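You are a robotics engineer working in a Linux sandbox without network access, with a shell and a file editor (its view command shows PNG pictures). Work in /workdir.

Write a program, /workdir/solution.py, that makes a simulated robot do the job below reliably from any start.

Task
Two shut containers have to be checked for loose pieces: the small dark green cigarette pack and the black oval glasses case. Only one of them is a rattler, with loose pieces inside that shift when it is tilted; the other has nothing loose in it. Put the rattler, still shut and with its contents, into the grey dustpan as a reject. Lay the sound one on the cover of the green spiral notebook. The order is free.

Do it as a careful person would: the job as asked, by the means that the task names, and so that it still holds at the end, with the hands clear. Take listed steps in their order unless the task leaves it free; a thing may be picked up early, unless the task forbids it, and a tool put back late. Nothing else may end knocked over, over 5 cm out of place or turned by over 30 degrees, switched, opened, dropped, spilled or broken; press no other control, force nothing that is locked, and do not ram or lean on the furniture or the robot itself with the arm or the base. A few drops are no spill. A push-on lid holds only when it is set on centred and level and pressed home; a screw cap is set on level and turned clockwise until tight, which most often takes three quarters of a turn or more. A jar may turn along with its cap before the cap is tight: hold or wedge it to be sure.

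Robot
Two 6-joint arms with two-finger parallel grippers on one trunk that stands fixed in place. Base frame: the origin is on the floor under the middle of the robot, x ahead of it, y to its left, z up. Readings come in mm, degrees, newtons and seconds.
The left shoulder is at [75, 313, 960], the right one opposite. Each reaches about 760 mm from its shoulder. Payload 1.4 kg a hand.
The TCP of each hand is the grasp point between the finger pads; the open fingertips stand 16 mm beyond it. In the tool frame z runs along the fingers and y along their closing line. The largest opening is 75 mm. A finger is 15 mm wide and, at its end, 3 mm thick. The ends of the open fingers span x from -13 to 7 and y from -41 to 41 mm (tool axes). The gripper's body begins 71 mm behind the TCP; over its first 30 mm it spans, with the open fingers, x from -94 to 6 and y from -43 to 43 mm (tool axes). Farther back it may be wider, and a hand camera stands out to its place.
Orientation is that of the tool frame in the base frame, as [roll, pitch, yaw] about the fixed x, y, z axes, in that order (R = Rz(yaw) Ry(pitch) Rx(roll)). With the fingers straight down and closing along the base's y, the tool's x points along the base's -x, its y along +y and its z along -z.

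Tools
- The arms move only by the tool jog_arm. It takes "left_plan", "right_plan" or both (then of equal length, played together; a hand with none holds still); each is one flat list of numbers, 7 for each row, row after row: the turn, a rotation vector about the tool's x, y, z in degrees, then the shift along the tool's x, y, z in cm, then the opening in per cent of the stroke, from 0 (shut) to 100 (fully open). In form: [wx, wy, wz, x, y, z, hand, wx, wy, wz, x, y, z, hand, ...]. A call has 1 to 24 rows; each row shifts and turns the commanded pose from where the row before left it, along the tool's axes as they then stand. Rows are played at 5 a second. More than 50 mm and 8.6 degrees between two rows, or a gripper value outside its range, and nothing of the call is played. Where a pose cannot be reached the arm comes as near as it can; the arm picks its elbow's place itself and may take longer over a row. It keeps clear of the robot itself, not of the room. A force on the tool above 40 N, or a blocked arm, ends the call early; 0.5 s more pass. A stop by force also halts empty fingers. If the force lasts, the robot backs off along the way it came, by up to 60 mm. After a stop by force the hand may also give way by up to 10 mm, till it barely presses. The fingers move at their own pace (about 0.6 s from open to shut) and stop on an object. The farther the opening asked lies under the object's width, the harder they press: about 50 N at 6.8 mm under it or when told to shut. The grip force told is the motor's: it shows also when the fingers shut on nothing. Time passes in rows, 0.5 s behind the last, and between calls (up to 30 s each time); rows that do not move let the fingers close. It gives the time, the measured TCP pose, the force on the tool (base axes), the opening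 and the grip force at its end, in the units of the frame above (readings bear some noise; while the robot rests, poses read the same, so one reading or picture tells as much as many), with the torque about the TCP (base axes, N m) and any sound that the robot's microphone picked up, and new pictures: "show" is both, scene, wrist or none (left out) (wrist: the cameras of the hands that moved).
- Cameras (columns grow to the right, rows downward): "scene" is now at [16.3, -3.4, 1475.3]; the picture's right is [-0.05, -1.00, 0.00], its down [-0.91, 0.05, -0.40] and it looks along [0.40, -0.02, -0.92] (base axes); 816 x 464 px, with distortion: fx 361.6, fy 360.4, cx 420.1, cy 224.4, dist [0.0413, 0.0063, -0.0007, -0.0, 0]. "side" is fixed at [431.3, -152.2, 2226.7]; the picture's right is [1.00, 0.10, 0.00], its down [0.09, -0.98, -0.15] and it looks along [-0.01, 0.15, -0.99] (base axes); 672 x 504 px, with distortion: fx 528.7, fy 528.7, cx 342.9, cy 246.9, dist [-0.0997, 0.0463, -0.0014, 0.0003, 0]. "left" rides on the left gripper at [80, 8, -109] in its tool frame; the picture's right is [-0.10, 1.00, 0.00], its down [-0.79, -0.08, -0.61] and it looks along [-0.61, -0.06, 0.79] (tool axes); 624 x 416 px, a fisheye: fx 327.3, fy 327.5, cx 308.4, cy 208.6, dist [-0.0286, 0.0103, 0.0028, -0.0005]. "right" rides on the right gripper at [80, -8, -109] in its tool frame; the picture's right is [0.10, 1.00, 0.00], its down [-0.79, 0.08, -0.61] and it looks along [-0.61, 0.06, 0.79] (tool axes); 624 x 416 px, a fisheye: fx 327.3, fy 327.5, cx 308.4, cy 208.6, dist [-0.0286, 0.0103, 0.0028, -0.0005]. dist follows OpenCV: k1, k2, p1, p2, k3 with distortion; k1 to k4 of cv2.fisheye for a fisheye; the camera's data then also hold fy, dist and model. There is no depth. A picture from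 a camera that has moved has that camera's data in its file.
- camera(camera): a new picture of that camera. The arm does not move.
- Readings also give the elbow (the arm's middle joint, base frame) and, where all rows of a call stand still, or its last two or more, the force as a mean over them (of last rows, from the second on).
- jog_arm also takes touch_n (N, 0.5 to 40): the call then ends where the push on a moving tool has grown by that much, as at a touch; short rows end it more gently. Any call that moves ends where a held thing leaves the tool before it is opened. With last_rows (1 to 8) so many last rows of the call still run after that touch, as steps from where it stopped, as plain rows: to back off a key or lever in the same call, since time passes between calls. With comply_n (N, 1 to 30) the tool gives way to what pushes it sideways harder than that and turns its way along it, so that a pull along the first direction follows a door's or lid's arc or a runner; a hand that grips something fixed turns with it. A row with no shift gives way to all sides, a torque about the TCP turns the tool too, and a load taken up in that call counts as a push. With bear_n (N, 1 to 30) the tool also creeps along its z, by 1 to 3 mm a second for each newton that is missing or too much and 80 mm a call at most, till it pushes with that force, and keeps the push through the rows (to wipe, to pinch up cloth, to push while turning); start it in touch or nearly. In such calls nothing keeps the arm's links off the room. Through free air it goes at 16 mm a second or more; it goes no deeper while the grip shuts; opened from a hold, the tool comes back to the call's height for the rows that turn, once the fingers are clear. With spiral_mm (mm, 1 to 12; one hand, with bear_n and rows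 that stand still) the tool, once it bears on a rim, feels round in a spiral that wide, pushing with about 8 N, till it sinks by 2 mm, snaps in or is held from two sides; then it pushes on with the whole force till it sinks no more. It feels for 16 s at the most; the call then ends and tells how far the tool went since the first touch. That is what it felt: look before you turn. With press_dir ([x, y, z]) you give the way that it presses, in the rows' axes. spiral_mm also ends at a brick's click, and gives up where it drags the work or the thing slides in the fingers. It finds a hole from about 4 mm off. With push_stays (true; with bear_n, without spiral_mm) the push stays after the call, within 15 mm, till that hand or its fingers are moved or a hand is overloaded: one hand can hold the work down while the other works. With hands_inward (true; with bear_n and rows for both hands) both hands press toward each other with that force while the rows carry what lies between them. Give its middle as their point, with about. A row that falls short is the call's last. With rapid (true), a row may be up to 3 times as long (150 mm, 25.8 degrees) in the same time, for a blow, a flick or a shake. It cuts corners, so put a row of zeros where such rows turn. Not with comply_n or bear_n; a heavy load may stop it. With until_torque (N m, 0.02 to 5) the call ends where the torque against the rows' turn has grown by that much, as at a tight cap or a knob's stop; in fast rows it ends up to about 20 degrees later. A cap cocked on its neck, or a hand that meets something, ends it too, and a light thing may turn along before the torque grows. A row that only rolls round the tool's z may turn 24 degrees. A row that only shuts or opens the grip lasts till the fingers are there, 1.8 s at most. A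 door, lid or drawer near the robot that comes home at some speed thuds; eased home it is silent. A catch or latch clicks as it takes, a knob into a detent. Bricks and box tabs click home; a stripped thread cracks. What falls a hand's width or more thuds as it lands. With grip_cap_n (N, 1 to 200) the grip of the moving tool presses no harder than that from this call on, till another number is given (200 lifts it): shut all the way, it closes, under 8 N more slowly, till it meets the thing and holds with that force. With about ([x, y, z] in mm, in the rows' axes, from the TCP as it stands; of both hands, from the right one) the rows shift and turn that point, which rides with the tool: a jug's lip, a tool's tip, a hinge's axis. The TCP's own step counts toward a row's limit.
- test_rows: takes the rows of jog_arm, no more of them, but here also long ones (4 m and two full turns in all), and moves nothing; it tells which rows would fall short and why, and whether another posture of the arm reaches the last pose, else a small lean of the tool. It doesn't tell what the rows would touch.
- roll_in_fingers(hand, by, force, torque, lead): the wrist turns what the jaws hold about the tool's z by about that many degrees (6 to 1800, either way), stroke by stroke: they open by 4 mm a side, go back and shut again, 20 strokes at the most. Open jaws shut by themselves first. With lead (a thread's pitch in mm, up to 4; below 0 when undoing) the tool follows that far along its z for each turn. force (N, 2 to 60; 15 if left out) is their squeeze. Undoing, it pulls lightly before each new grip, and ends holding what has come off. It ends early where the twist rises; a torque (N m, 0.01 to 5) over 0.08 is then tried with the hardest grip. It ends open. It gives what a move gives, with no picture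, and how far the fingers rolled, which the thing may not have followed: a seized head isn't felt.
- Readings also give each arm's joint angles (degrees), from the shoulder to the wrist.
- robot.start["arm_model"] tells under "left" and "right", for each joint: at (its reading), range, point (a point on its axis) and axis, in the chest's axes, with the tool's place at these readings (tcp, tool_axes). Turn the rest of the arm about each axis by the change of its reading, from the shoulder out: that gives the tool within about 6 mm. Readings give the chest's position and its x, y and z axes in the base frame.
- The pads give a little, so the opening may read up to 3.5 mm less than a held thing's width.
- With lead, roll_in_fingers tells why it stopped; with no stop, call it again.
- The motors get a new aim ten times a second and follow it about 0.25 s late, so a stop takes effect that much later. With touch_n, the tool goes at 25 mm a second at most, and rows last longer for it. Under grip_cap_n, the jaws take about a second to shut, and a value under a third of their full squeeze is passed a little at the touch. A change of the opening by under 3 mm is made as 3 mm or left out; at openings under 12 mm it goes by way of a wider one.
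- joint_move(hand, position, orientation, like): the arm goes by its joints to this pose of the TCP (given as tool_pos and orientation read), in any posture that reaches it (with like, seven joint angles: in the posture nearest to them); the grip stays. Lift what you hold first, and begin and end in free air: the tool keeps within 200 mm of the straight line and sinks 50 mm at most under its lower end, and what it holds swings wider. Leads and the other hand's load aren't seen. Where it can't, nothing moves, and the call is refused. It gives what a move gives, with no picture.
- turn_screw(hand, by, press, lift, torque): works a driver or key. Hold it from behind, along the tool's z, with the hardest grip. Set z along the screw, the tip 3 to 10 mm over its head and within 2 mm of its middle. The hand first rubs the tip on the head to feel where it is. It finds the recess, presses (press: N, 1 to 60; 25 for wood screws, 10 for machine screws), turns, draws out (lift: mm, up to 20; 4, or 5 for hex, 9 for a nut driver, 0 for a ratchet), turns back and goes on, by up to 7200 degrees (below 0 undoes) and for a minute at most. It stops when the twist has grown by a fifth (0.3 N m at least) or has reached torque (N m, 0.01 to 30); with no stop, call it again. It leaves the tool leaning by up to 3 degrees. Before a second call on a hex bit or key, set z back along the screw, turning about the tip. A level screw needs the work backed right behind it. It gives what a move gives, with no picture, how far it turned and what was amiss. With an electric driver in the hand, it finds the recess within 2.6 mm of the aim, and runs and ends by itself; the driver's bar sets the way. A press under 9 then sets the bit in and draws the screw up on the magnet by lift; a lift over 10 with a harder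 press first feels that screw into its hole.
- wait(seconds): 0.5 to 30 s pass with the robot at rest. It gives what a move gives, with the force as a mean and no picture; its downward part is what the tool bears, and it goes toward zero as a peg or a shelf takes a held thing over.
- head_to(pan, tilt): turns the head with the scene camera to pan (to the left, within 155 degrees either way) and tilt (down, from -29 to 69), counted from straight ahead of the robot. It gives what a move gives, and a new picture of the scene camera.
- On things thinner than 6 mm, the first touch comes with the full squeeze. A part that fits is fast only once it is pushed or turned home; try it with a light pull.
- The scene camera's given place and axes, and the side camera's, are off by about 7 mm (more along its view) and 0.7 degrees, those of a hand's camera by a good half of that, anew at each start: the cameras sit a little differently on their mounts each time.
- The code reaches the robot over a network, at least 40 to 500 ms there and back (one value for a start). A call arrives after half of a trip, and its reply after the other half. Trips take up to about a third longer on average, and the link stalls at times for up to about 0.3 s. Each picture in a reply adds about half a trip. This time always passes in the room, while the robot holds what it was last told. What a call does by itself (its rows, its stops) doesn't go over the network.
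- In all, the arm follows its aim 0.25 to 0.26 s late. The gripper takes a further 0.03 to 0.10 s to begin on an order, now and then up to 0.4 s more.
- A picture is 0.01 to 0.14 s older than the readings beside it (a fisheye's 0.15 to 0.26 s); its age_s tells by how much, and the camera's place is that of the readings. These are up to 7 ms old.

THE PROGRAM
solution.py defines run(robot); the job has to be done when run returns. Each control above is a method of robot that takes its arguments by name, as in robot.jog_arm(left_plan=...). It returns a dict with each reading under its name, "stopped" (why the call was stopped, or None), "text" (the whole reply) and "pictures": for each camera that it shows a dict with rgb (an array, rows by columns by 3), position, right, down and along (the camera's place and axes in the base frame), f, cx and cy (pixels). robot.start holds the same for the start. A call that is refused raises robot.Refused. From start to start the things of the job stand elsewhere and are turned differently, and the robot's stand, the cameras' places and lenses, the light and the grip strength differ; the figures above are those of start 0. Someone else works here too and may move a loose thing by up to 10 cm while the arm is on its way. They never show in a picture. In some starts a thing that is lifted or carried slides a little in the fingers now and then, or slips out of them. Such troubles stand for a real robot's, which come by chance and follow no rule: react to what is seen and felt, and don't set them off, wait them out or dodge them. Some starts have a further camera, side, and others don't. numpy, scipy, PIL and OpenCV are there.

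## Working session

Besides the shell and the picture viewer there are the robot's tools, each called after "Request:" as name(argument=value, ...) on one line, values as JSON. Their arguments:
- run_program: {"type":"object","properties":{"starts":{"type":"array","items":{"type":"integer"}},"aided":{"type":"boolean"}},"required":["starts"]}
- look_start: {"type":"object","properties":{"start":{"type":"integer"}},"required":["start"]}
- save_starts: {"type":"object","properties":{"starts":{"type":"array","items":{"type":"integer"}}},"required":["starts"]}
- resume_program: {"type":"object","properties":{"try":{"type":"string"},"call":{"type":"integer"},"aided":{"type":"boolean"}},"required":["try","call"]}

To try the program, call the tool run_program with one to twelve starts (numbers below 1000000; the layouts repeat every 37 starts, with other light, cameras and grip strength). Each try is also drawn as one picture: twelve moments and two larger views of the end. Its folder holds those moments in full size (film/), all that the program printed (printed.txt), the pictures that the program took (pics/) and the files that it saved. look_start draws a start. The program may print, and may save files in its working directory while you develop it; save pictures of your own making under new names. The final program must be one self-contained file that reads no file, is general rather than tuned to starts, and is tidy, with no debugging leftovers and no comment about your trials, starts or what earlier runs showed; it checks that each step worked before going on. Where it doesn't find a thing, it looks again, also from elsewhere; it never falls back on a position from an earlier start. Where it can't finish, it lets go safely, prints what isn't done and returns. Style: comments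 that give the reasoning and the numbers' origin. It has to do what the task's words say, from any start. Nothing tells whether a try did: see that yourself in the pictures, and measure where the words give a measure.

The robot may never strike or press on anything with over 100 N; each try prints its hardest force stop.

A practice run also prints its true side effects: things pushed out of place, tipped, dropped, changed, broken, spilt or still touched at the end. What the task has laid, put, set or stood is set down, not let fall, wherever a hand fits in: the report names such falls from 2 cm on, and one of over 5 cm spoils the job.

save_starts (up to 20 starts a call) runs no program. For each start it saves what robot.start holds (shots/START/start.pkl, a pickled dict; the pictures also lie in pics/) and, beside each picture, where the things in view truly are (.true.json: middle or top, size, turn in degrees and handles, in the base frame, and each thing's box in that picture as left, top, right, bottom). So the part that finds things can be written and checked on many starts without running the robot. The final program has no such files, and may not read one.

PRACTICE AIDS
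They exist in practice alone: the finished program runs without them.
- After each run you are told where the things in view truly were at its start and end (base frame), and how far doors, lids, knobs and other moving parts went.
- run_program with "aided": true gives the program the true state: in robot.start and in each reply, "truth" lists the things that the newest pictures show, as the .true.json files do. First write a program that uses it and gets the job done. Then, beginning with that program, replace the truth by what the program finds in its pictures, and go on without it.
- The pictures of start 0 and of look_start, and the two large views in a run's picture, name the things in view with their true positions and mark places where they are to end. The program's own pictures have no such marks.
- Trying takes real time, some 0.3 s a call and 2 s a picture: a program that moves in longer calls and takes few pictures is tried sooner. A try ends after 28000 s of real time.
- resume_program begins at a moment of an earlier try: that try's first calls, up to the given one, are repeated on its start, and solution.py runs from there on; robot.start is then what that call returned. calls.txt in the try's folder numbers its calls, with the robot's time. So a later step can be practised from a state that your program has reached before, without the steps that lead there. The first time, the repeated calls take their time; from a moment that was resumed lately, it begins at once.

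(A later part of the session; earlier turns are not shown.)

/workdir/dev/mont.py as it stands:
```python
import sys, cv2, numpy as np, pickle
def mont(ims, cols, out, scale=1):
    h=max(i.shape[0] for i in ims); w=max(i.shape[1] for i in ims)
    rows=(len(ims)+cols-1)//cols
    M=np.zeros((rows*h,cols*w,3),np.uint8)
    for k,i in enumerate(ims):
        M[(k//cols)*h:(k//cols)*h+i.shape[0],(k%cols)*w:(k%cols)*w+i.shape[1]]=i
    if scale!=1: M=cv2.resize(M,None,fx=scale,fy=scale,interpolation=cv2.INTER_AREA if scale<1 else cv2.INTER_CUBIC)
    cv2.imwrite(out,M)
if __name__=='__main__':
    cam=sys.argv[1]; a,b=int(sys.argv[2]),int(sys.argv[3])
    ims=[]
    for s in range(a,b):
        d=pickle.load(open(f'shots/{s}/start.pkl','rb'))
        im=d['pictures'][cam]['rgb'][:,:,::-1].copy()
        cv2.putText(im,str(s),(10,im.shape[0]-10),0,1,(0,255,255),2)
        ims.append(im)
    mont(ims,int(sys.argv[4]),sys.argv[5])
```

Request:
run_program(starts=[764,765,766,767,768,769,770,771,772,773,774,775], aided=false)

```text
start 764: the program ran to its end; ended at 164 s after 81 calls; force stops 0; side effects: none; picture: runs/056_start764/film.png
truly, at the start (base frame, mm): cigarette pack middle [732.0, 318.0, 753.0], turned 76.0 degrees; dustpan middle [376.0, -428.0, 775.0], turned 92.0 degrees; glasses case middle [353.0, 355.0, 763.0], turned -131.0 degrees; notebook middle [422.0, 93.0, 749.0], turned -95.0 degrees; cover of the yellow paperback book middle [648.0, -112.0, 775.0], turned to -0.0 degrees (shut 0.0, open 180.0); front half of the yellow paperback book middle [648.0, -112.0, 772.0], turned to -0.0 degrees (shut 0.0, open 180.0)
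truly, at the end (base frame, mm): cigarette pack middle [372.0, -387.0, 757.0], turned 77.0 degrees; dustpan middle [376.0, -428.0, 775.0], turned 92.0 degrees; glasses case middle [413.0, 91.0, 776.0], turned 174.0 degrees; notebook middle [422.0, 93.0, 749.0], turned -95.0 degrees; cigarette pack lid middle [331.0, -378.0, 760.0], turned to -0.0 degrees (shut 0.0, open 150.0)
truly, parts that move: cover of the yellow paperback book turns from 0 (shut) to 180 (open) degrees: -0 at the start, -0 to -0 on the way, -0 at the end; front half of the yellow paperback book turns from 0 (shut) to 180 (open) degrees: -0 at the start, -0 to -0 on the way, -0 at the end; cigarette pack lid turns from 0 (shut) to 150 (open) degrees: -0 at the start, -0 to -0 on the way, -0 at the end; cover of the white paperback book turns from 0 (shut) to 180 (open) degrees: -0 at the start, -0 to -0 on the way, -0 at the end; front half of the white paperback book turns from 0 (shut) to 180 (open) degrees: -0 at the start, -0 to -0 on the way, -0 at the end; cover of the pale pink paperback book turns from 0 (shut) to 180 (open) degrees: -0 at the start, -0 to -0 on the way, -0 at the end; front half of the pale pink paperback book turns from 0 (shut) to 180 (open) degrees: -0 at the start, -0 to -0 on the way, -0 at the end; cover of the black paperback book turns from 0 (shut) to 180 (open) degrees: -0 at the start, -0 to -0 on the way, -0 at the end
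Tilted the glasses case: nothing was heard or felt.
Tilted the cigarette pack: nothing was heard or felt.
No rattle was heard or felt in either; the cigarette pack is the reject by elimination.
Done: the glasses case lies on the notebook.
Done: the cigarette pack lies in the dustpan.

start 765: the program ran to its end; ended at 204 s after 97 calls; force stops 0; side effects: none; picture: runs/056_start765/film.png
truly, at the start (base frame, mm): cigarette pack middle [800.0, 327.0, 753.0], turned -63.0 degrees; dustpan middle [423.0, -368.0, 775.0], turned 90.0 degrees; glasses case middle [377.0, 281.0, 763.0], turned -147.0 degrees; notebook middle [467.0, 63.0, 749.0], turned 87.0 degrees
truly, at the end (base frame, mm): cigarette pack middle [421.0, -332.0, 757.0], turned -107.0 degrees; dustpan middle [423.0, -368.0, 775.0], turned 90.0 degrees; glasses case middle [461.0, 68.0, 776.0], turned 177.0 degrees; notebook middle [467.0, 63.0, 749.0], turned 87.0 degrees
truly, parts that move: cigarette pack lid turns from 0 (shut) to 150 (open) degrees: -0 at the start, -0 to 14 on the way, 0 at the end; cover of the white paperback book turns from 0 (shut) to 180 (open) degrees: -0 at the start, -0 to -0 on the way, -0 at the end; front half of the white paperback book turns from 0 (shut) to 180 (open) degrees: -0 at the start, -0 to -0 on the way, -0 at the end; cover of the pale pink paperback book turns from 0 (shut) to 180 (open) degrees: -0 at the start, -0 to -0 on the way, -0 at the end; front half of the pale pink paperback book turns from 0 (shut) to 180 (open) degrees: -0 at the start, -0 to -0 on the way, -0 at the end; cover of the black paperback book turns from 0 (shut) to 180 (open) degrees: -0 at the start, -0 to -0 on the way, -0 at the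 end; front half of the black paperback book turns from 0 (shut) to 180 (open) degrees: -0 at the start, -0 to -0 on the way, -0 at the end; front half of the yellow paperback book turns from 0 (shut) to 180 (open) degrees: -0 at the start, -0 to -0 on the way, -0 at the end
Looking again: the cigarette pack has been moved.
Looking again: the glasses case has been moved.
Tilted the glasses case: nothing was heard or felt.
Tilted the cigarette pack: nothing was heard or felt.
No rattle was heard or felt in either; the cigarette pack is the reject by elimination.
Done: the glasses case lies on the notebook.
Done: the cigarette pack lies in the dustpan.

start 766: the program ran to its end; ended at 145 s after 75 calls; force stops 0; side effects: none; picture: runs/056_start766/film.png
truly, at the start (base frame, mm): cigarette pack middle [575.0, 444.0, 753.0], turned 98.0 degrees; dustpan middle [473.0, -268.0, 775.0], turned 90.0 degrees; glasses case middle [398.0, 319.0, 763.0], turned -8.0 degrees; notebook middle [474.0, 134.0, 749.0], turned 101.0 degrees; cigarette pack lid middle [534.0, 438.0, 756.0], turned to -0.0 degrees (shut 0.0, open 150.0)
truly, at the end (base frame, mm): cigarette pack middle [482.0, -230.0, 757.0], turned 76.0 degrees; dustpan middle [473.0, -268.0, 775.0], turned 90.0 degrees; glasses case middle [474.0, 142.0, 776.0], turned 10.0 degrees; notebook middle [474.0, 134.0, 749.0], turned 101.0 degrees
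truly, parts that move: cigarette pack lid turns from 0 (shut) to 150 (open) degrees: -0 at the start, -0 to -0 on the way, -0 at the end; cover of the yellow paperback book turns from 0 (shut) to 180 (open) degrees: -0 at the start, -0 to -0 on the way, -0 at the end; front half of the yellow paperback book turns from 0 (shut) to 180 (open) degrees: -0 at the start, -0 to -0 on the way, -0 at the end; cover of the blue paperback book turns from 0 (shut) to 180 (open) degrees: -0 at the start, -0 to -0 on the way, -0 at the end; front half of the blue paperback book turns from 0 (shut) to 180 (open) degrees: -0 at the start, -0 to -0 on the way, -0 at the end; cover of the pale pink paperback book turns from 0 (shut) to 180 (open) degrees: -0 at the start, -0 to -0 on the way, -0 at the end; front half of the pale pink paperback book turns from 0 (shut) to 180 (open) degrees: -0 at the start, -0 to -0 on the way, -0 at the end
Tilted the glasses case: nothing was heard or felt.
Tilted the cigarette pack: nothing was heard or felt.
No rattle was heard or felt in either; the cigarette pack is the reject by elimination.
Done: the glasses case lies on the notebook.
Done: the cigarette pack lies in the dustpan.

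start 767: the program ran to its end; ended at 225 s after 95 calls; force stops 0; side effects: none; picture: runs/056_start767/film.png
truly, at the start (base frame, mm): cigarette pack middle [794.0, 297.0, 753.0], turned -147.0 degrees; dustpan middle [431.0, -442.0, 775.0], turned 79.0 degrees; glasses case middle [377.0, 279.0, 763.0], turned -73.0 degrees; notebook middle [513.0, 35.0, 749.0], turned -92.0 degrees
truly, at the end (base frame, mm): cigarette pack middle [443.0, -403.0, 757.0], turned 66.0 degrees; dustpan middle [433.0, -438.0, 775.0], turned 78.0 degrees; glasses case middle [516.0, 27.0, 776.0], turned -4.0 degrees; notebook middle [513.0, 35.0, 749.0], turned -92.0 degrees; cigarette pack lid middle [405.0, -386.0, 760.0], turned to 0.0 degrees (shut 0.0, open 150.0)
truly, parts that move: cigarette pack lid turns from 0 (shut) to 150 (open) degrees: -0 at the start, -0 to -0 on the way, 0 at the end; cover of the white paperback book turns from 0 (shut) to 180 (open) degrees: -0 at the start, -0 to -0 on the way, -0 at the end; front half of the white paperback book turns from 0 (shut) to 180 (open) degrees: -0 at the start, -0 to -0 on the way, -0 at the end; cover of the pale pink paperback book turns from 0 (shut) to 180 (open) degrees: -0 at the start, -0 to -0 on the way, -0 at the end; front half of the pale pink paperback book turns from 0 (shut) to 180 (open) degrees: -0 at the start, -0 to -0 on the way, -0 at the end; cover of the black paperback book turns from 0 (shut) to 180 (open) degrees: -0 at the start, -0 to -0 on the way, -0 at the end; front half of the black paperback book turns from 0 (shut) to 180 (open) degrees: -0 at the start, -0 to -0 on the way, -0 at the end; cover of the yellow paperback book turns from 0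 (shut) to 180 (open) degrees: -0 at the start, -0 to -0 on the way, -0 at the end
Tilted the glasses case: nothing was heard or felt.
Tilted the cigarette pack: nothing was heard or felt.
No rattle was heard or felt in either; the cigarette pack is the reject by elimination.
Done: the glasses case lies on the notebook.
Done: the cigarette pack lies in the dustpan.

start 768: the program ran to its end; ended at 154 s after 70 calls; force stops 0; side effects: none; picture: runs/056_start768/film.png
truly, at the start (base frame, mm): cigarette pack middle [737.0, 340.0, 753.0], turned 34.0 degrees; dustpan middle [408.0, -186.0, 775.0], turned -94.0 degrees; glasses case middle [385.0, 352.0, 763.0], turned 101.0 degrees; notebook middle [468.0, 88.0, 749.0], turned -90.0 degrees
truly, at the end (base frame, mm): cigarette pack middle [358.0, -266.0, 758.0], turned 12.0 degrees; dustpan middle [408.0, -187.0, 775.0], turned -94.0 degrees; glasses case middle [445.0, 64.0, 776.0], turned -172.0 degrees; notebook middle [468.0, 88.0, 749.0], turned -89.0 degrees; cigarette pack lid middle [349.0, -225.0, 760.0], turned to -0.0 degrees (shut 0.0, open 150.0)
truly, parts that move: cigarette pack lid turns from 0 (shut) to 150 (open) degrees: -0 at the start, -0 to -0 on the way, -0 at the end; cover of the white paperback book turns from 0 (shut) to 180 (open) degrees: -0 at the start, -0 to -0 on the way, -0 at the end; front half of the white paperback book turns from 0 (shut) to 180 (open) degrees: -0 at the start, -0 to -0 on the way, -0 at the end; cover of the pale pink paperback book turns from 0 (shut) to 180 (open) degrees: -0 at the start, -0 to -0 on the way, -0 at the end; front half of the pale pink paperback book turns from 0 (shut) to 180 (open) degrees: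 -0 at the start, -0 to -0 on the way, -0 at the end; cover of the yellow paperback book turns from 0 (shut) to 180 (open) degrees: -0 at the start, -0 to -0 on the way, -0 at the end; front half of the yellow paperback book turns from 0 (shut) to 180 (open) degrees: -0 at the start, -0 to -0 on the way, -0 at the end; cover of the blue paperback book turns from 0 (shut) to 180 (open) degrees: -0 at the start, -0 to -0 on the way, -0 at the end
Tilted the glasses case: nothing was heard or felt.
Looking again: left arm: the cigarette pack is no longer in the fingers.
Tilted the cigarette pack: nothing was heard or felt.
No rattle was heard or felt in either; the cigarette pack is the reject by elimination.
Done: the glasses case lies on the notebook.
Done: the cigarette pack lies in the dustpan.

start 769: the program ran to its end; ended at 194 s after 93 calls; force stops 0; side effects: none; picture: runs/056_start769/film.png
truly, at the start (base frame, mm): cigarette pack middle [756.0, 328.0, 753.0], turned 177.0 degrees; dustpan middle [485.0, -198.0, 775.0], turned -97.0 degrees; glasses case middle [404.0, 160.0, 763.0], turned -74.0 degrees; notebook middle [667.0, 92.0, 749.0], turned 96.0 degrees
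truly, at the end (base frame, mm): cigarette pack middle [492.0, -229.0, 757.0], turned 94.0 degrees; dustpan middle [485.0, -198.0, 775.0], turned -97.0 degrees; glasses case middle [669.0, 86.0, 776.0], turned -7.0 degrees; notebook middle [667.0, 92.0, 749.0], turned 96.0 degrees
truly, parts that move: cigarette pack lid turns from 0 (shut) to 150 (open) degrees: -0 at the start, -0 to -0 on the way, -0 at the end; cover of the white paperback book turns from 0 (shut) to 180 (open) degrees: -0 at the start, -0 to -0 on the way, -0 at the end; front half of the white paperback book turns from 0 (shut) to 180 (open) degrees: -0 at the start, -0 to -0 on the way, -0 at the end; cover of the pale pink paperback book turns from 0 (shut) to 180 (open) degrees: -0 at the start, -0 to -0 on the way, -0 at the end; front half of the pale pink paperback book turns from 0 (shut) to 180 (open) degrees: -0 at the start, -0 to -0 on the way, -0 at the end; cover of the yellow paperback book turns from 0 (shut) to 180 (open) degrees: -0 at the start, -0 to -0 on the way, -0 at the end; front half of the yellow paperback book turns from 0 (shut) to 180 (open) degrees: -0 at the start, -0 to -0 on the way, -0 at the end; cover of the blue paperback book turns from 0 (shut) to 180 (open) degrees: -0 at the start, -0 to -0 on the way, -0 at the end
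Tilted the glasses case: nothing was heard or felt.
Tilted the cigarette pack: nothing was heard or felt.
No rattle was heard or felt in either; the cigarette pack is the reject by elimination.
Done: the glasses case lies on the notebook.
Done: the cigarette pack lies in the dustpan.

start 770: the program ran to its end; ended at 262 s after 115 calls; force stops 0; side effects: none; picture: runs/056_start770/film.png
truly, at the start (base frame, mm): cigarette pack middle [791.0, 411.0, 753.0], turned -156.0 degrees; dustpan middle [473.0, -268.0, 775.0], turned 90.0 degrees; glasses case middle [386.0, 281.0, 763.0], turned -163.0 degrees; notebook middle [555.0, 109.0, 749.0], turned 84.0 degrees
truly, at the end (base frame, mm): cigarette pack middle [486.0, -221.0, 757.0], turned 76.0 degrees; dustpan middle [473.0, -268.0, 775.0], turned 90.0 degrees; glasses case middle [556.0, 118.0, 776.0], turned 177.0 degrees; notebook middle [555.0, 109.0, 749.0], turned 84.0 degrees
truly, parts that move: cigarette pack lid turns from 0 (shut) to 150 (open) degrees: -0 at the start, -0 to -0 on the way, -0 at the end; cover of the white paperback book turns from 0 (shut) to 180 (open) degrees: -0 at the start, -0 to -0 on the way, -0 at the end; front half of the white paperback book turns from 0 (shut) to 180 (open) degrees: -0 at the start, -0 to -0 on the way, -0 at the end; cover of the pale pink paperback book turns from 0 (shut) to 180 (open) degrees: -0 at the start, -0 to -0 on the way, -0 at the end; front half of the pale pink paperback book turns from 0 (shut) to 180 (open) degrees: -0 at the start, -0 to -0 on the way, -0 at the end; cover of the black paperback book turns from 0 (shut) to 180 (open) degrees: -0 at the start, -0 to -0 on the way, -0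 at the end; front half of the black paperback book turns from 0 (shut) to 180 (open) degrees: -0 at the start, -0 to -0 on the way, -0 at the end; cover of the yellow paperback book turns from 0 (shut) to 180 (open) degrees: -0 at the start, -0 to -0 on the way, -0 at the end
Tilted the glasses case: nothing was heard or felt.
Tilted the cigarette pack: nothing was heard or felt.
No rattle was heard or felt in either; the cigarette pack is the reject by elimination.
Done: the glasses case lies on the notebook.
Done: the cigarette pack lies in the dustpan.

start 771: the program ran to its end; ended at 155 s after 80 calls; force stops 0; side effects: none; picture: runs/056_start771/film.png
truly, at the start (base frame, mm): cigarette pack middle [734.0, 284.0, 753.0], turned 66.0 degrees; dustpan middle [423.0, -268.0, 775.0], turned 90.0 degrees; glasses case middle [329.0, 370.0, 763.0], turned -32.0 degrees; notebook middle [461.0, 140.0, 749.0], turned 68.0 degrees; cover of the yellow paperback book middle [648.0, -62.0, 775.0], turned to -0.0 degrees (shut 0.0, open 180.0); front half of the yellow paperback book middle [648.0, -62.0, 772.0], turned to -0.0 degrees (shut 0.0, open 180.0); yellow paperback book middle [648.0, -62.0, 765.0], turned -94.0 degrees
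truly, at the end (base frame, mm): cigarette pack middle [434.0, -223.0, 757.0], turned 78.0 degrees; dustpan middle [423.0, -268.0, 775.0], turned 90.0 degrees; glasses case middle [464.0, 134.0, 776.0], turned -20.0 degrees; notebook middle [461.0, 140.0, 749.0], turned 67.0 degrees
truly, parts that move: cover of the yellow paperback book turns from 0 (shut) to 180 (open) degrees: -0 at the start, -0 to -0 on the way, -0 at the end; front half of the yellow paperback book turns from 0 (shut) to 180 (open) degrees: -0 at the start, -0 to -0 on the way, -0 at the end; cigarette pack lid turns from 0 (shut) to 150 (open) degrees: -0 at the start, -0 to -0 on the way, 0 at the end; cover of the blue paperback book turns from 0 (shut) to 180 (open) degrees: -0 at the start, -0 to -0 on the way, -0 at the end; front half of the blue paperback book turns from 0 (shut) to 180 (open) degrees: -0 at the start, -0 to -0 on the way, -0 at the end; cover of the white paperback book turns from 0 (shut) to 180 (open) degrees: -0 at the start, -0 to -0 on the way, -0 at the end; front half of the white paperback book turns from 0 (shut) to 180 (open) degrees: -0 at the start, -0 to -0 on the way, -0 at the end; cover of the pale pink paperback book turns from 0 (shut) to 180 (open) degrees: -0 at the start, -0 to -0 on the way, -0 at the end
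Tilted the glasses case: nothing was heard or felt.
Tilted the cigarette pack: nothing was heard or felt.
No rattle was heard or felt in either; the cigarette pack is the reject by elimination.
Done: the glasses case lies on the notebook.
Done: the cigarette pack lies in the dustpan.

start 772: the program ran to its end; ended at 207 s after 103 calls; force stops 0; side effects: none; picture: runs/056_start772/film.png
truly, at the start (base frame, mm): cigarette pack middle [694.0, 329.0, 753.0], turned -149.0 degrees; dustpan middle [397.0, -323.0, 775.0], turned 85.0 degrees; glasses case middle [336.0, 309.0, 763.0], turned 42.0 degrees; notebook middle [450.0, 11.0, 749.0], turned 0.0 degrees; cover of the yellow paperback book middle [648.0, -112.0, 775.0], turned to -0.0 degrees (shut 0.0, open 180.0); front half of the yellow paperback book middle [648.0, -112.0, 772.0], turned to -0.0 degrees (shut 0.0, open 180.0)
truly, at the end (base frame, mm): cigarette pack middle [400.0, -269.0, 757.0], turned -111.0 degrees; dustpan middle [406.0, -321.0, 775.0], turned 85.0 degrees; glasses case middle [457.0, 11.0, 776.0], turned -91.0 degrees; notebook middle [451.0, 11.0, 749.0], turned 0.0 degrees
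truly, parts that move: cover of the yellow paperback book turns from 0 (shut) to 180 (open) degrees: -0 at the start, -0 to -0 on the way, -0 at the end; front half of the yellow paperback book turns from 0 (shut) to 180 (open) degrees: -0 at the start, -0 to -0 on the way, -0 at the end; cigarette pack lid turns from 0 (shut) to 150 (open) degrees: -0 at the start, -0 to -0 on the way, -0 at the end; cover of the white paperback book turns from 0 (shut) to 180 (open) degrees: -0 at the start, -0 to -0 on the way, -0 at the end; front half of the white paperback book turns from 0 (shut) to 180 (open) degrees: -0 at the start, -0 to -0 on the way, -0 at the end; cover of the pale pink paperback book turns from 0 (shut) to 180 (open) degrees: -0 at the start, -0 to -0 on the way, -0 at the end; front half of the pale pink paperback book turns from 0 (shut) to 180 (open) degrees: -0 at the start, -0 to -0 on the way, -0 at the end; cover of the black paperback book turns from 0 (shut) to 180 (open) degrees: -0 at the start, -0 to -0 on the way, -0 at the end
Tilted the glasses case: nothing was heard or felt.
Tilted the cigarette pack: nothing was heard or felt.
No rattle was heard or felt in either; the cigarette pack is the reject by elimination.
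Done: the glasses case lies on the notebook.
Done: the cigarette pack lies in the dustpan.

start 773: the program ran to its end; ended at 188 s after 85 calls; force stops 0; side effects: none; picture: runs/056_start773/film.png
truly, at the start (base frame, mm): cigarette pack middle [639.0, 363.0, 753.0], turned 31.0 degrees; dustpan middle [432.0, -154.0, 775.0], turned -91.0 degrees; glasses case middle [383.0, 225.0, 763.0], turned 97.0 degrees; notebook middle [580.0, 120.0, 749.0], turned 90.0 degrees; cigarette pack lid middle [618.0, 399.0, 756.0], turned to -0.0 degrees (shut 0.0, open 150.0)
truly, at the end (base frame, mm): cigarette pack middle [414.0, -193.0, 757.0], turned -75.0 degrees; dustpan middle [432.0, -154.0, 775.0], turned -91.0 degrees; glasses case middle [572.0, 122.0, 776.0], turned -180.0 degrees; notebook middle [580.0, 120.0, 749.0], turned 90.0 degrees
truly, parts that move: cigarette pack lid turns from 0 (shut) to 150 (open) degrees: -0 at the start, -0 to -0 on the way, -0 at the end; cover of the pale pink paperback book turns from 0 (shut) to 180 (open) degrees: -0 at the start, -0 to -0 on the way, -0 at the end; front half of the pale pink paperback book turns from 0 (shut) to 180 (open) degrees: -0 at the start, -0 to -0 on the way, -0 at the end; cover of the white paperback book turns from 0 (shut) to 180 (open) degrees: -0 at the start, -0 to -0 on the way, -0 at the end; front half of the white paperback book turns from 0 (shut) to 180 (open) degrees: -0 at the start, -0 to -0 on the way, -0 at the end; cover of the yellow paperback book turns from 0 (shut) to 180 (open) degrees: -0 at the start, -0 to -0 on the way, -0 at the end; front half of the yellow paperback book turns from 0 (shut) to 180 (open) degrees: -0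 at the start, -0 to -0 on the way, -0 at the end; cover of the blue paperback book turns from 0 (shut) to 180 (open) degrees: -0 at the start, -0 to -0 on the way, -0 at the end
Looking again: the glasses case has been moved.
Tilted the glasses case: nothing was heard or felt.
Tilted the cigarette pack: nothing was heard or felt.
No rattle was heard or felt in either; the cigarette pack is the reject by elimination.
Done: the glasses case lies on the notebook.
Done: the cigarette pack lies in the dustpan.

start 774: the program ran to its end; ended at 285 s after 115 calls; force stops 0; side effects: none; picture: runs/056_start774/film.png
truly, at the start (base frame, mm): cigarette pack middle [800.0, 342.0, 753.0], turned -86.0 degrees; dustpan middle [427.0, -325.0, 775.0], turned -101.0 degrees; glasses case middle [391.0, 227.0, 763.0], turned -88.0 degrees; notebook middle [503.0, 19.0, 749.0], turned 76.0 degrees
truly, at the end (base frame, mm): cigarette pack middle [416.0, -375.0, 757.0], turned -90.0 degrees; dustpan middle [427.0, -325.0, 775.0], turned -101.0 degrees; glasses case middle [503.0, 47.0, 776.0], turned 166.0 degrees; notebook middle [503.0, 19.0, 749.0], turned 76.0 degrees; cigarette pack lid middle [458.0, -375.0, 760.0], turned to -0.0 degrees (shut 0.0, open 150.0)
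truly, parts that move: cigarette pack lid turns from 0 (shut) to 150 (open) degrees: -0 at the start, -0 to 0.9 on the way, -0 at the end; cover of the pale pink paperback book turns from 0 (shut) to 180 (open) degrees: -0 at the start, -0 to -0 on the way, -0 at the end; front half of the pale pink paperback book turns from 0 (shut) to 180 (open) degrees: -0 at the start, -0 to -0 on the way, -0 at the end; cover of the white paperback book turns from 0 (shut) to 180 (open) degrees: -0 at the start, -0 to -0 on the way, -0 at the end; front half of the white paperback book turns from 0 (shut) to 180 (open) degrees: -0 at the start, -0 to -0 on the way, -0 at the end; cover of the black paperback book turns from 0 (shut) to 180 (open) degrees: -0 at the start, -0 to -0 on the way, -0 at the end; front half of the black paperback book turns from 0 (shut) to 180 (open) degrees: -0 at the start, -0 to -0 on the way, -0 at the end; cover of the yellow paperback book turns from 0 (shut) to 180 (open) degrees: -0 at the start, -0 to -0 on the way, -0 at the end
Looking again: the glasses case has been moved.
Tilted the glasses case: nothing was heard or felt.
Tilted the cigarette pack: nothing was heard or felt.
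No rattle was heard or felt in either; the cigarette pack is the reject by elimination.
Done: the glasses case lies on the notebook.
Done: the cigarette pack lies in the dustpan.

start 775: the program ran to its end; ended at 262 s after 101 calls; force stops 0; side effects: none; picture: runs/056_start775/film.png
truly, at the start (base frame, mm): cigarette pack middle [794.0, 251.0, 753.0], turned -131.0 degrees; dustpan middle [432.0, -275.0, 775.0], turned -79.0 degrees; glasses case middle [396.0, 323.0, 763.0], turned 103.0 degrees; notebook middle [615.0, 48.0, 749.0], turned 108.0 degrees
truly, at the end (base frame, mm): cigarette pack middle [445.0, -336.0, 757.0], turned -62.0 degrees; dustpan middle [435.0, -280.0, 775.0], turned -79.0 degrees; glasses case middle [611.0, 61.0, 776.0], turned -163.0 degrees; notebook middle [615.0, 48.0, 749.0], turned 108.0 degrees
truly, parts that move: cigarette pack lid turns from 0 (shut) to 150 (open) degrees: -0 at the start, -0 to -0 on the way, 0 at the end; cover of the white paperback book turns from 0 (shut) to 180 (open) degrees: -0 at the start, -0 to -0 on the way, -0 at the end; front half of the white paperback book turns from 0 (shut) to 180 (open) degrees: -0 at the start, -0 to -0 on the way, -0 at the end; cover of the pale pink paperback book turns from 0 (shut) to 180 (open) degrees: -0 at the start, -0 to -0 on the way, -0 at the end; front half of the pale pink paperback book turns from 0 (shut) to 180 (open) degrees: -0 at the start, -0 to -0 on the way, -0 at the end; cover of the yellow paperback book turns from 0 (shut) to 180 (open) degrees: -0 at the start, -0 to -0 on the way, -0 at the end; front half of the yellow paperback book turns from 0 (shut) to 180 (open) degrees: -0 at the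 start, -0 to -0 on the way, -0 at the end; cover of the black paperback book turns from 0 (shut) to 180 (open) degrees: -0 at the start, -0 to -0 on the way, -0 at the end
Looking again: left arm: the glasses case is no longer in the fingers.
Tilted the glasses case: nothing was heard or felt.
Tilted the cigarette pack: nothing was heard or felt.
No rattle was heard or felt in either; the cigarette pack is the reject by elimination.
Done: the glasses case lies on the notebook.
Done: the cigarette pack lies in the dustpan.
```

View /workdir/runs/056_start768/film.png

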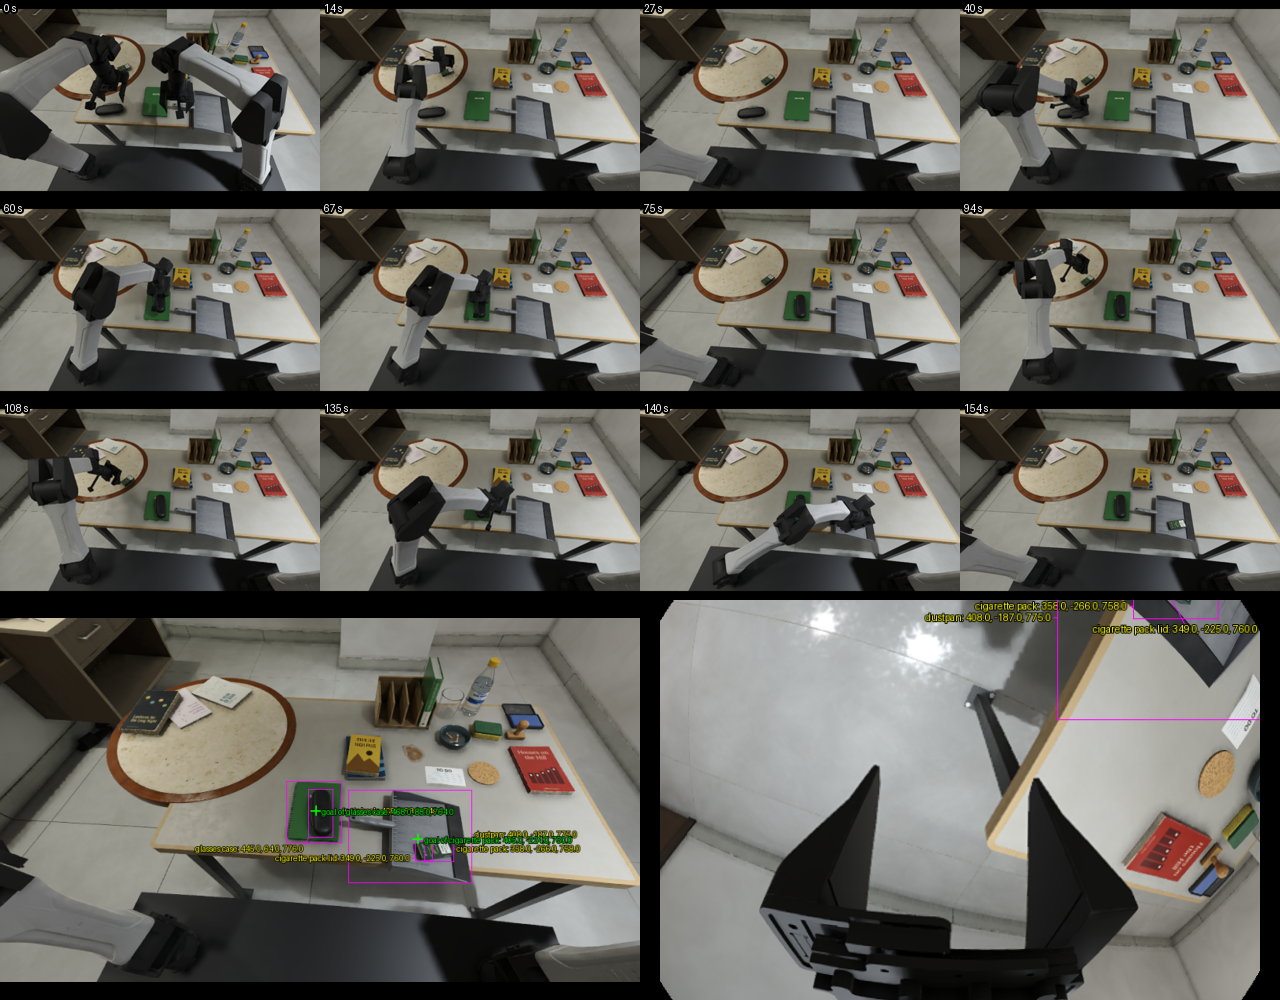

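View /workdir/runs/056_start765/film.png

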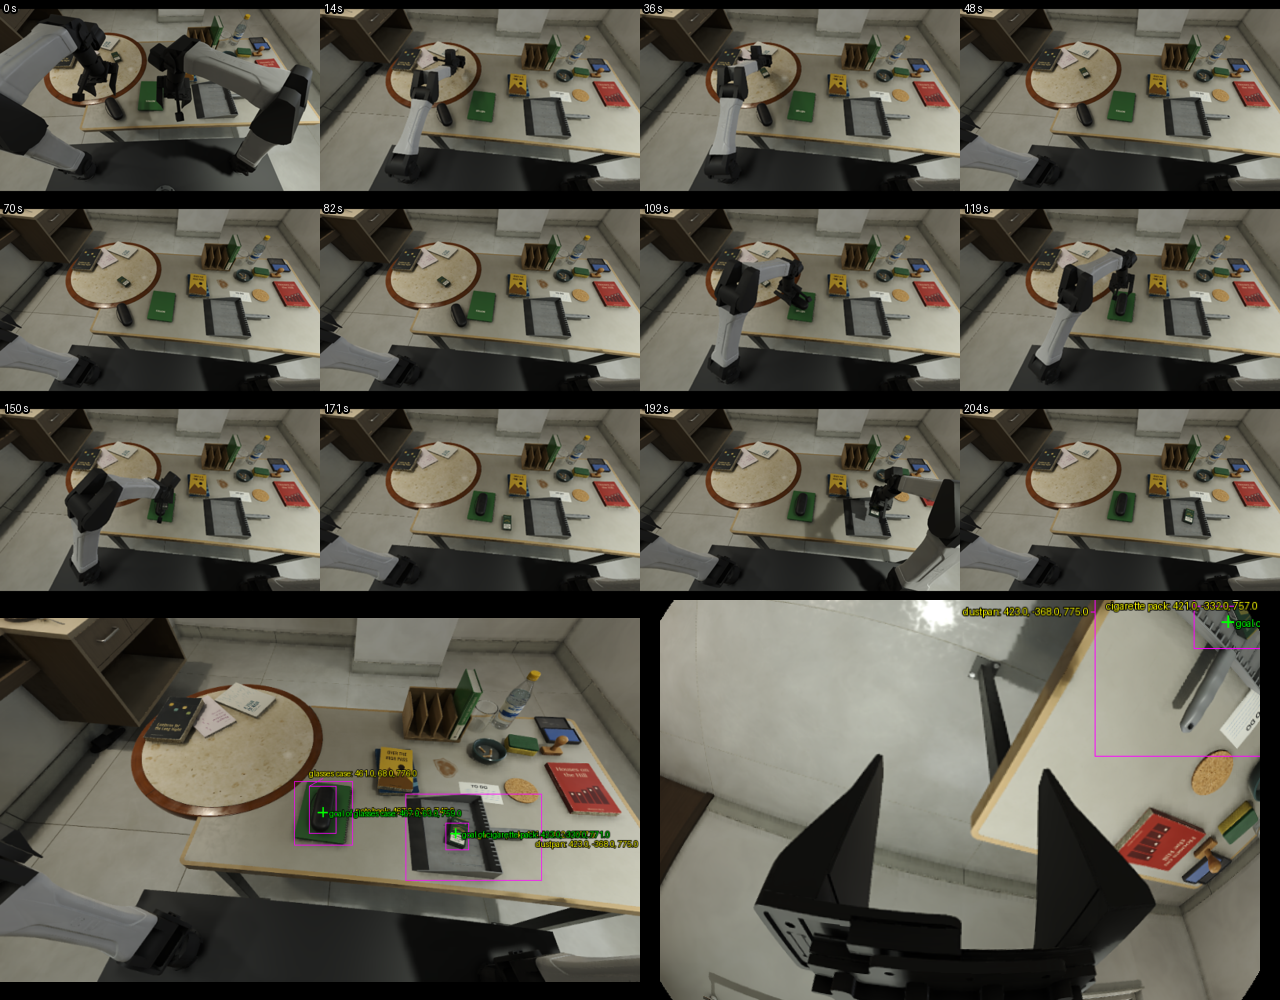

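```bash
cd /workdir && cat dev/t50.py && cat runs/056_start765/calls.txt | cut -c1-160 | head -50; ls runs/056_start765 runs/056_start765/film
```

```text
import glob,cv2,numpy as np,sys
def mask(f):
    im=cv2.imread(f).astype(np.float32)[600:,:640]
    b,g,r=im[...,0],im[...,1],im[...,2]
    return np.clip((g-np.maximum(r,b)-20)/150,0,1)
t=mask('runs/048_start164/film.png')[140:152,420:500]
seen={}
for f in sorted(f for a in sys.argv[1:] for f in glob.glob(a+'/film.png')):
    m=np.pad(mask(f),((0,0),(0,200)))
    _,v,_,p=cv2.minMaxLoc(-cv2.matchTemplate(m,t,cv2.TM_SQDIFF))
    s=int(f.split('start')[1].split('/')[0])
    if s not in seen or v>seen[s][0]: seen[s]=(v,m[p[1]:p[1]+12,p[0]+22:p[0]+165])
rows=[]
for s,(v,c) in sorted(seen.items()):
    r=cv2.resize(np.uint8(c*255),None,fx=2,fy=2,interpolation=cv2.INTER_CUBIC); l=np.zeros((24,70),np.uint8); cv2.putText(l,str(s),(2,18),0,.5,255,1); rows.append(np.hstack([l,r]))
while len(rows)%3: rows.append(rows[0]*0)
n=len(rows)//3
cv2.imwrite('dev/m1.png',np.hstack([np.vstack(rows[i*n:i*n+n]) for i in range(3)]))
1 2.3 s jog_arm
2 5.0 s jog_arm
3 6.2 s head_to
4 14.0 s jog_arm
5 17.6 s jog_arm
6 19.4 s jog_arm
7 21.0 s jog_arm
8 22.6 s jog_arm
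9 24.5 s jog_arm
10 28.1 s jog_arm
11 29.1 s head_to
12 36.1 s jog_arm
13 41.7 s jog_arm
14 43.4 s jog_arm
15 47.2 s jog_arm
16 48.2 s head_to
17 55.5 s jog_arm
18 58.5 s jog_arm
19 60.4 s jog_arm
20 62.1 s jog_arm
21 63.6 s jog_arm
22 65.6 s jog_arm
23 69.0 s jog_arm
24 70.0 s head_to
25 75.9 s jog_arm
26 77.5 s jog_arm
27 78.9 s jog_arm
28 81.1 s jog_arm
29 82.1 s head_to
30 88.3 s jog_arm
31 89.9 s jog_arm
32 91.3 s jog_arm
33 93.1 s jog_arm
34 93.8 s jog_arm
35 95.4 s jog_arm
36 96.8 s jog_arm
37 98.1 s jog_arm
38 99.9 s jog_arm
39 104.2 s jog_arm
40 108.6 s jog_arm
41 110.8 s jog_arm
42 110.9 s camera
43 112.4 s jog_arm
44 112.4 s camera
45 113.3 s jog_arm
46 114.0 s jog_arm
47 114.8 s jog_arm
48 115.5 s jog_arm
49 116.5 s jog_arm
50 117.5 s jog_arm
runs/056_start765:
calls.txt
film
film.png
pics
printed.txt
solution.py

runs/056_start765/film:
00_0s.png
01_14s.png
02_36s.png
03_48s.png
04_70s.png
05_82s.png
06_109s.png
07_119s.png
08_150s.png
09_171s.png
10_192s.png
11_204s.png
```

```bash
cd /workdir && cp solution.py dev/final_v7.py && mkdir -p dev/v7 && cp src/*.py dev/v7/ && cat > solution.py <<'EOF'
def run(robot):
    robot.camera(camera='left')
EOF
cat runs/056_start765/printed.txt; ls runs/056_start765/pics | grep png | head -30; cat dev/lp.py
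```

```text
Looking again: the cigarette pack has been moved.
Looking again: the glasses case has been moved.
Tilted the glasses case: nothing was heard or felt.
Tilted the cigarette pack: nothing was heard or felt.
No rattle was heard or felt in either; the cigarette pack is the reject by elimination.
Done: the glasses case lies on the notebook.
Done: the cigarette pack lies in the dustpan.
000_left.png
000_right.png
000_scene.png
000_side.png
004_scene.png
005_left.png
007_left.png
015_scene.png
016_left.png
018_left.png
023_scene.png
024_left.png
026_left.png
034_scene.png
035_left.png
037_left.png
041_scene.png
042_left.png
044_left.png
045_left.png
052_left.png
054_left.png
055_left.png
057_left.png
058_scene.png
060_scene.png
070_scene.png
071_left.png
073_left.png
074_left.png
# montage of logged pictures: lp.py RUN n1 n2 ...
import sys,pickle; sys.path.insert(0,'dev')
from mont import *
L=pickle.load(open(f'runs/{sys.argv[1]}/log.pkl','rb')); ims=[]
for n in map(int,sys.argv[2:]):
    for e in L:
        if e['n']==n:
            for c,p in (e['r'].get('pictures') or {}).items():
                im=np.ascontiguousarray(p['rgb'][:,:,::-1]); im=cv2.LUT(im,np.uint8(255*(np.arange(256)/255)**.7))
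                if c=='scene': im=np.ascontiguousarray(im[:416,96:720])
                cv2.putText(im,f'{n} {c}',(5,400),0,.7,(0,255,255),2); ims.append(im)
mont(ims,3 if len(ims)>4 else 2,'dev/m1.png')
```

Request:
resume_program(try="056_start765", call=10)

```text
start 765: the program ran to its end; ended at 28 s after 1 calls; force stops 0; side effects: none; picture: runs/057_start765/film.png
truly, at the start (base frame, mm): cigarette pack middle [800.0, 327.0, 753.0], turned -63.0 degrees; dustpan middle [423.0, -368.0, 775.0], turned 90.0 degrees; glasses case middle [377.0, 281.0, 763.0], turned -147.0 degrees; notebook middle [467.0, 63.0, 749.0], turned 87.0 degrees
truly, at the end (base frame, mm): cigarette pack middle [716.0, 371.0, 753.0], turned -52.0 degrees; dustpan middle [423.0, -368.0, 775.0], turned 90.0 degrees; glasses case middle [377.0, 281.0, 763.0], turned -147.0 degrees; notebook middle [467.0, 63.0, 749.0], turned 87.0 degrees
truly, parts that move: cigarette pack lid turns from 0 (shut) to 150 (open) degrees: -0 at the start, -0 to -0 on the way, -0 at the end; cover of the white paperback book turns from 0 (shut) to 180 (open) degrees: -0 at the start, -0 to -0 on the way, -0 at the end; front half of the white paperback book turns from 0 (shut) to 180 (open) degrees: -0 at the start, -0 to -0 on the way, -0 at the end; cover of the pale pink paperback book turns from 0 (shut) to 180 (open) degrees: -0 at the start, -0 to -0 on the way, -0 at the end; front half of the pale pink paperback book turns from 0 (shut) to 180 (open) degrees: -0 at the start, -0 to -0 on the way, -0 at the end; cover of the black paperback book turns from 0 (shut) to 180 (open) degrees: -0 at the start, -0 to -0 on the way, -0 at the end; front half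 of the black paperback book turns from 0 (shut) to 180 (open) degrees: -0 at the start, -0 to -0 on the way, -0 at the end
```

Request:
resume_program(try="056_start765", call=23)

```text
start 765: the program ran to its end; ended at 69 s after 1 calls; force stops 0; side effects: none; picture: runs/058_start765/film.png
truly, at the start (base frame, mm): cigarette pack middle [800.0, 327.0, 753.0], turned -63.0 degrees; dustpan middle [423.0, -368.0, 775.0], turned 90.0 degrees; glasses case middle [377.0, 281.0, 763.0], turned -147.0 degrees; notebook middle [467.0, 63.0, 749.0], turned 87.0 degrees
truly, at the end (base frame, mm): cigarette pack middle [630.0, 351.0, 753.0], turned -35.0 degrees; dustpan middle [423.0, -368.0, 775.0], turned 90.0 degrees; glasses case middle [377.0, 281.0, 763.0], turned -147.0 degrees; notebook middle [467.0, 63.0, 749.0], turned 87.0 degrees
truly, parts that move: cigarette pack lid turns from 0 (shut) to 150 (open) degrees: -0 at the start, -0 to 14 on the way, -0 at the end; cover of the pale pink paperback book turns from 0 (shut) to 180 (open) degrees: -0 at the start, -0 to -0 on the way, -0 at the end; front half of the pale pink paperback book turns from 0 (shut) to 180 (open) degrees: -0 at the start, -0 to -0 on the way, -0 at the end; cover of the white paperback book turns from 0 (shut) to 180 (open) degrees: -0 at the start, -0 to -0 on the way, -0 at the end; front half of the white paperback book turns from 0 (shut) to 180 (open) degrees: -0 at the start, -0 to -0 on the way, -0 at the end; cover of the black paperback book turns from 0 (shut) to 180 (open) degrees: -0 at the start, -0 to -0 on the way, -0 at the end; front half of the black paperback book turns from 0 (shut) to 180 (open) degrees: -0 at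 the start, -0 to -0 on the way, -0 at the end
```

```bash
cd /workdir && sed -n 50,100p runs/056_start765/calls.txt | tr '\n' ';'; python - <<'EOF'
import sys; sys.path.insert(0,'dev')
from mont import *
ims=[]
for n in ['005','007','016','018','024','026']:
    im=cv2.imread(f'runs/056_start765/pics/{n}_left.png'); cv2.putText(im,n,(5,400),0,.7,(0,255,255),2); ims.append(im)
mont(ims,3,'dev/m1.png')
EOF
```

```text
50 117.5 s jog_arm;51 119.4 s jog_arm;52 122.8 s jog_arm;53 123.8 s head_to;54 131.2 s jog_arm;55 133.0 s jog_arm;56 134.6 s jog_arm;57 136.4 s jog_arm;58 137.2 s jog_arm;59 140.4 s jog_arm;60 141.7 s jog_arm;61 144.9 s jog_arm;62 150.4 s jog_arm;63 151.3 s jog_arm;64 156.0 s jog_arm;65 157.8 s jog_arm;66 157.9 s camera;67 159.2 s jog_arm;68 159.3 s camera;69 160.2 s jog_arm;70 161.0 s jog_arm;71 161.7 s jog_arm;72 162.5 s jog_arm;73 163.4 s jog_arm;74 165.0 s jog_arm;75 166.8 s jog_arm;76 170.8 s jog_arm;77 171.8 s head_to;78 179.4 s jog_arm;79 181.2 s jog_arm;80 182.7 s jog_arm;81 184.7 s jog_arm;82 185.5 s jog_arm;83 188.7 s jog_arm;84 190.0 s jog_arm;85 192.2 s jog_arm;86 192.4 s camera;87 193.8 s jog_arm;88 193.9 s camera;89 194.7 s jog_arm;90 195.5 s jog_arm;91 196.2 s jog_arm;92 197.0 s jog_arm;93 197.9 s jog_arm;94 199.1 s jog_arm;95 200.9 s jog_arm;96 203.0 s jog_arm;97 204.1 s head_to;
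```

View /workdir/dev/m1.png

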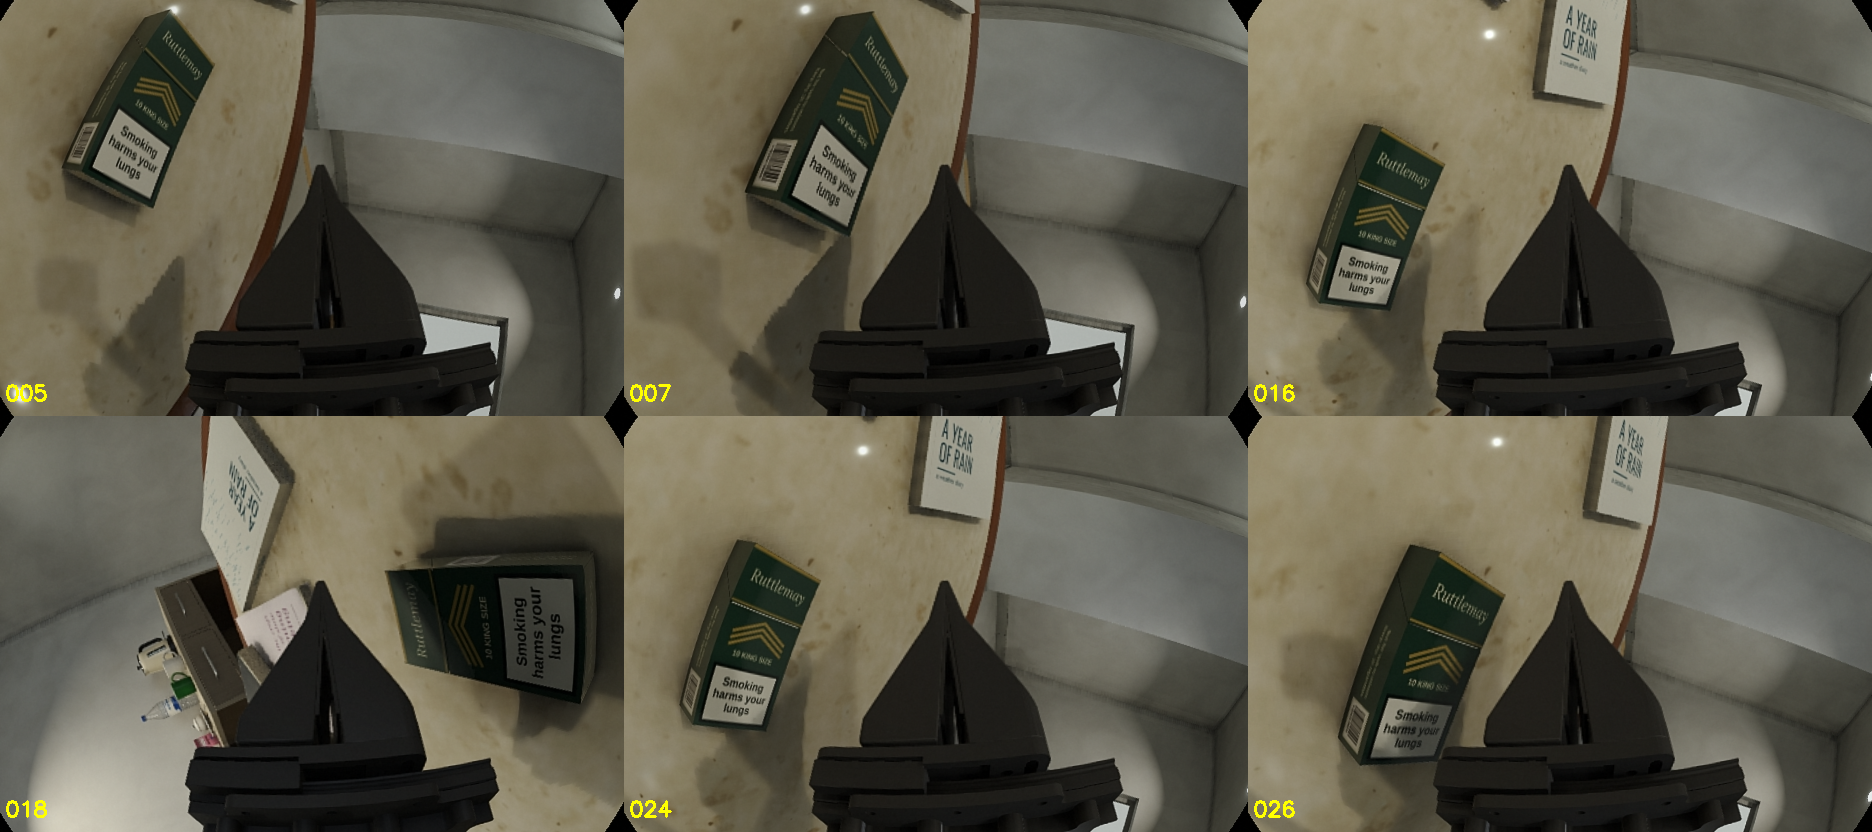

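Request:
resume_program(try="056_start765", call=16)

```text
start 765: the program ran to its end; ended at 48 s after 1 calls; force stops 0; side effects: none; picture: runs/059_start765/film.png
truly, at the start (base frame, mm): cigarette pack middle [800.0, 327.0, 753.0], turned -63.0 degrees; dustpan middle [423.0, -368.0, 775.0], turned 90.0 degrees; glasses case middle [377.0, 281.0, 763.0], turned -147.0 degrees; notebook middle [467.0, 63.0, 749.0], turned 87.0 degrees
truly, at the end (base frame, mm): cigarette pack middle [716.0, 371.0, 753.0], turned -52.0 degrees; dustpan middle [423.0, -368.0, 775.0], turned 90.0 degrees; glasses case middle [377.0, 281.0, 763.0], turned -147.0 degrees; notebook middle [467.0, 63.0, 749.0], turned 87.0 degrees
truly, parts that move: cigarette pack lid turns from 0 (shut) to 150 (open) degrees: -0 at the start, -0 to -0 on the way, -0 at the end; cover of the pale pink paperback book turns from 0 (shut) to 180 (open) degrees: -0 at the start, -0 to -0 on the way, -0 at the end; front half of the pale pink paperback book turns from 0 (shut) to 180 (open) degrees: -0 at the start, -0 to -0 on the way, -0 at the end; cover of the white paperback book turns from 0 (shut) to 180 (open) degrees: -0 at the start, -0 to -0 on the way, -0 at the end; front half of the white paperback book turns from 0 (shut) to 180 (open) degrees: -0 at the start, -0 to -0 on the way, -0 at the end; cover of the black paperback book turns from 0 (shut) to 180 (open) degrees: -0 at the start, -0 to -0 on the way, -0 at the end; front half of the black paperback book turns from 0 (shut) to 180 (open) degrees: -0 at the start, -0 to -0 on the way, -0 at the end
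```

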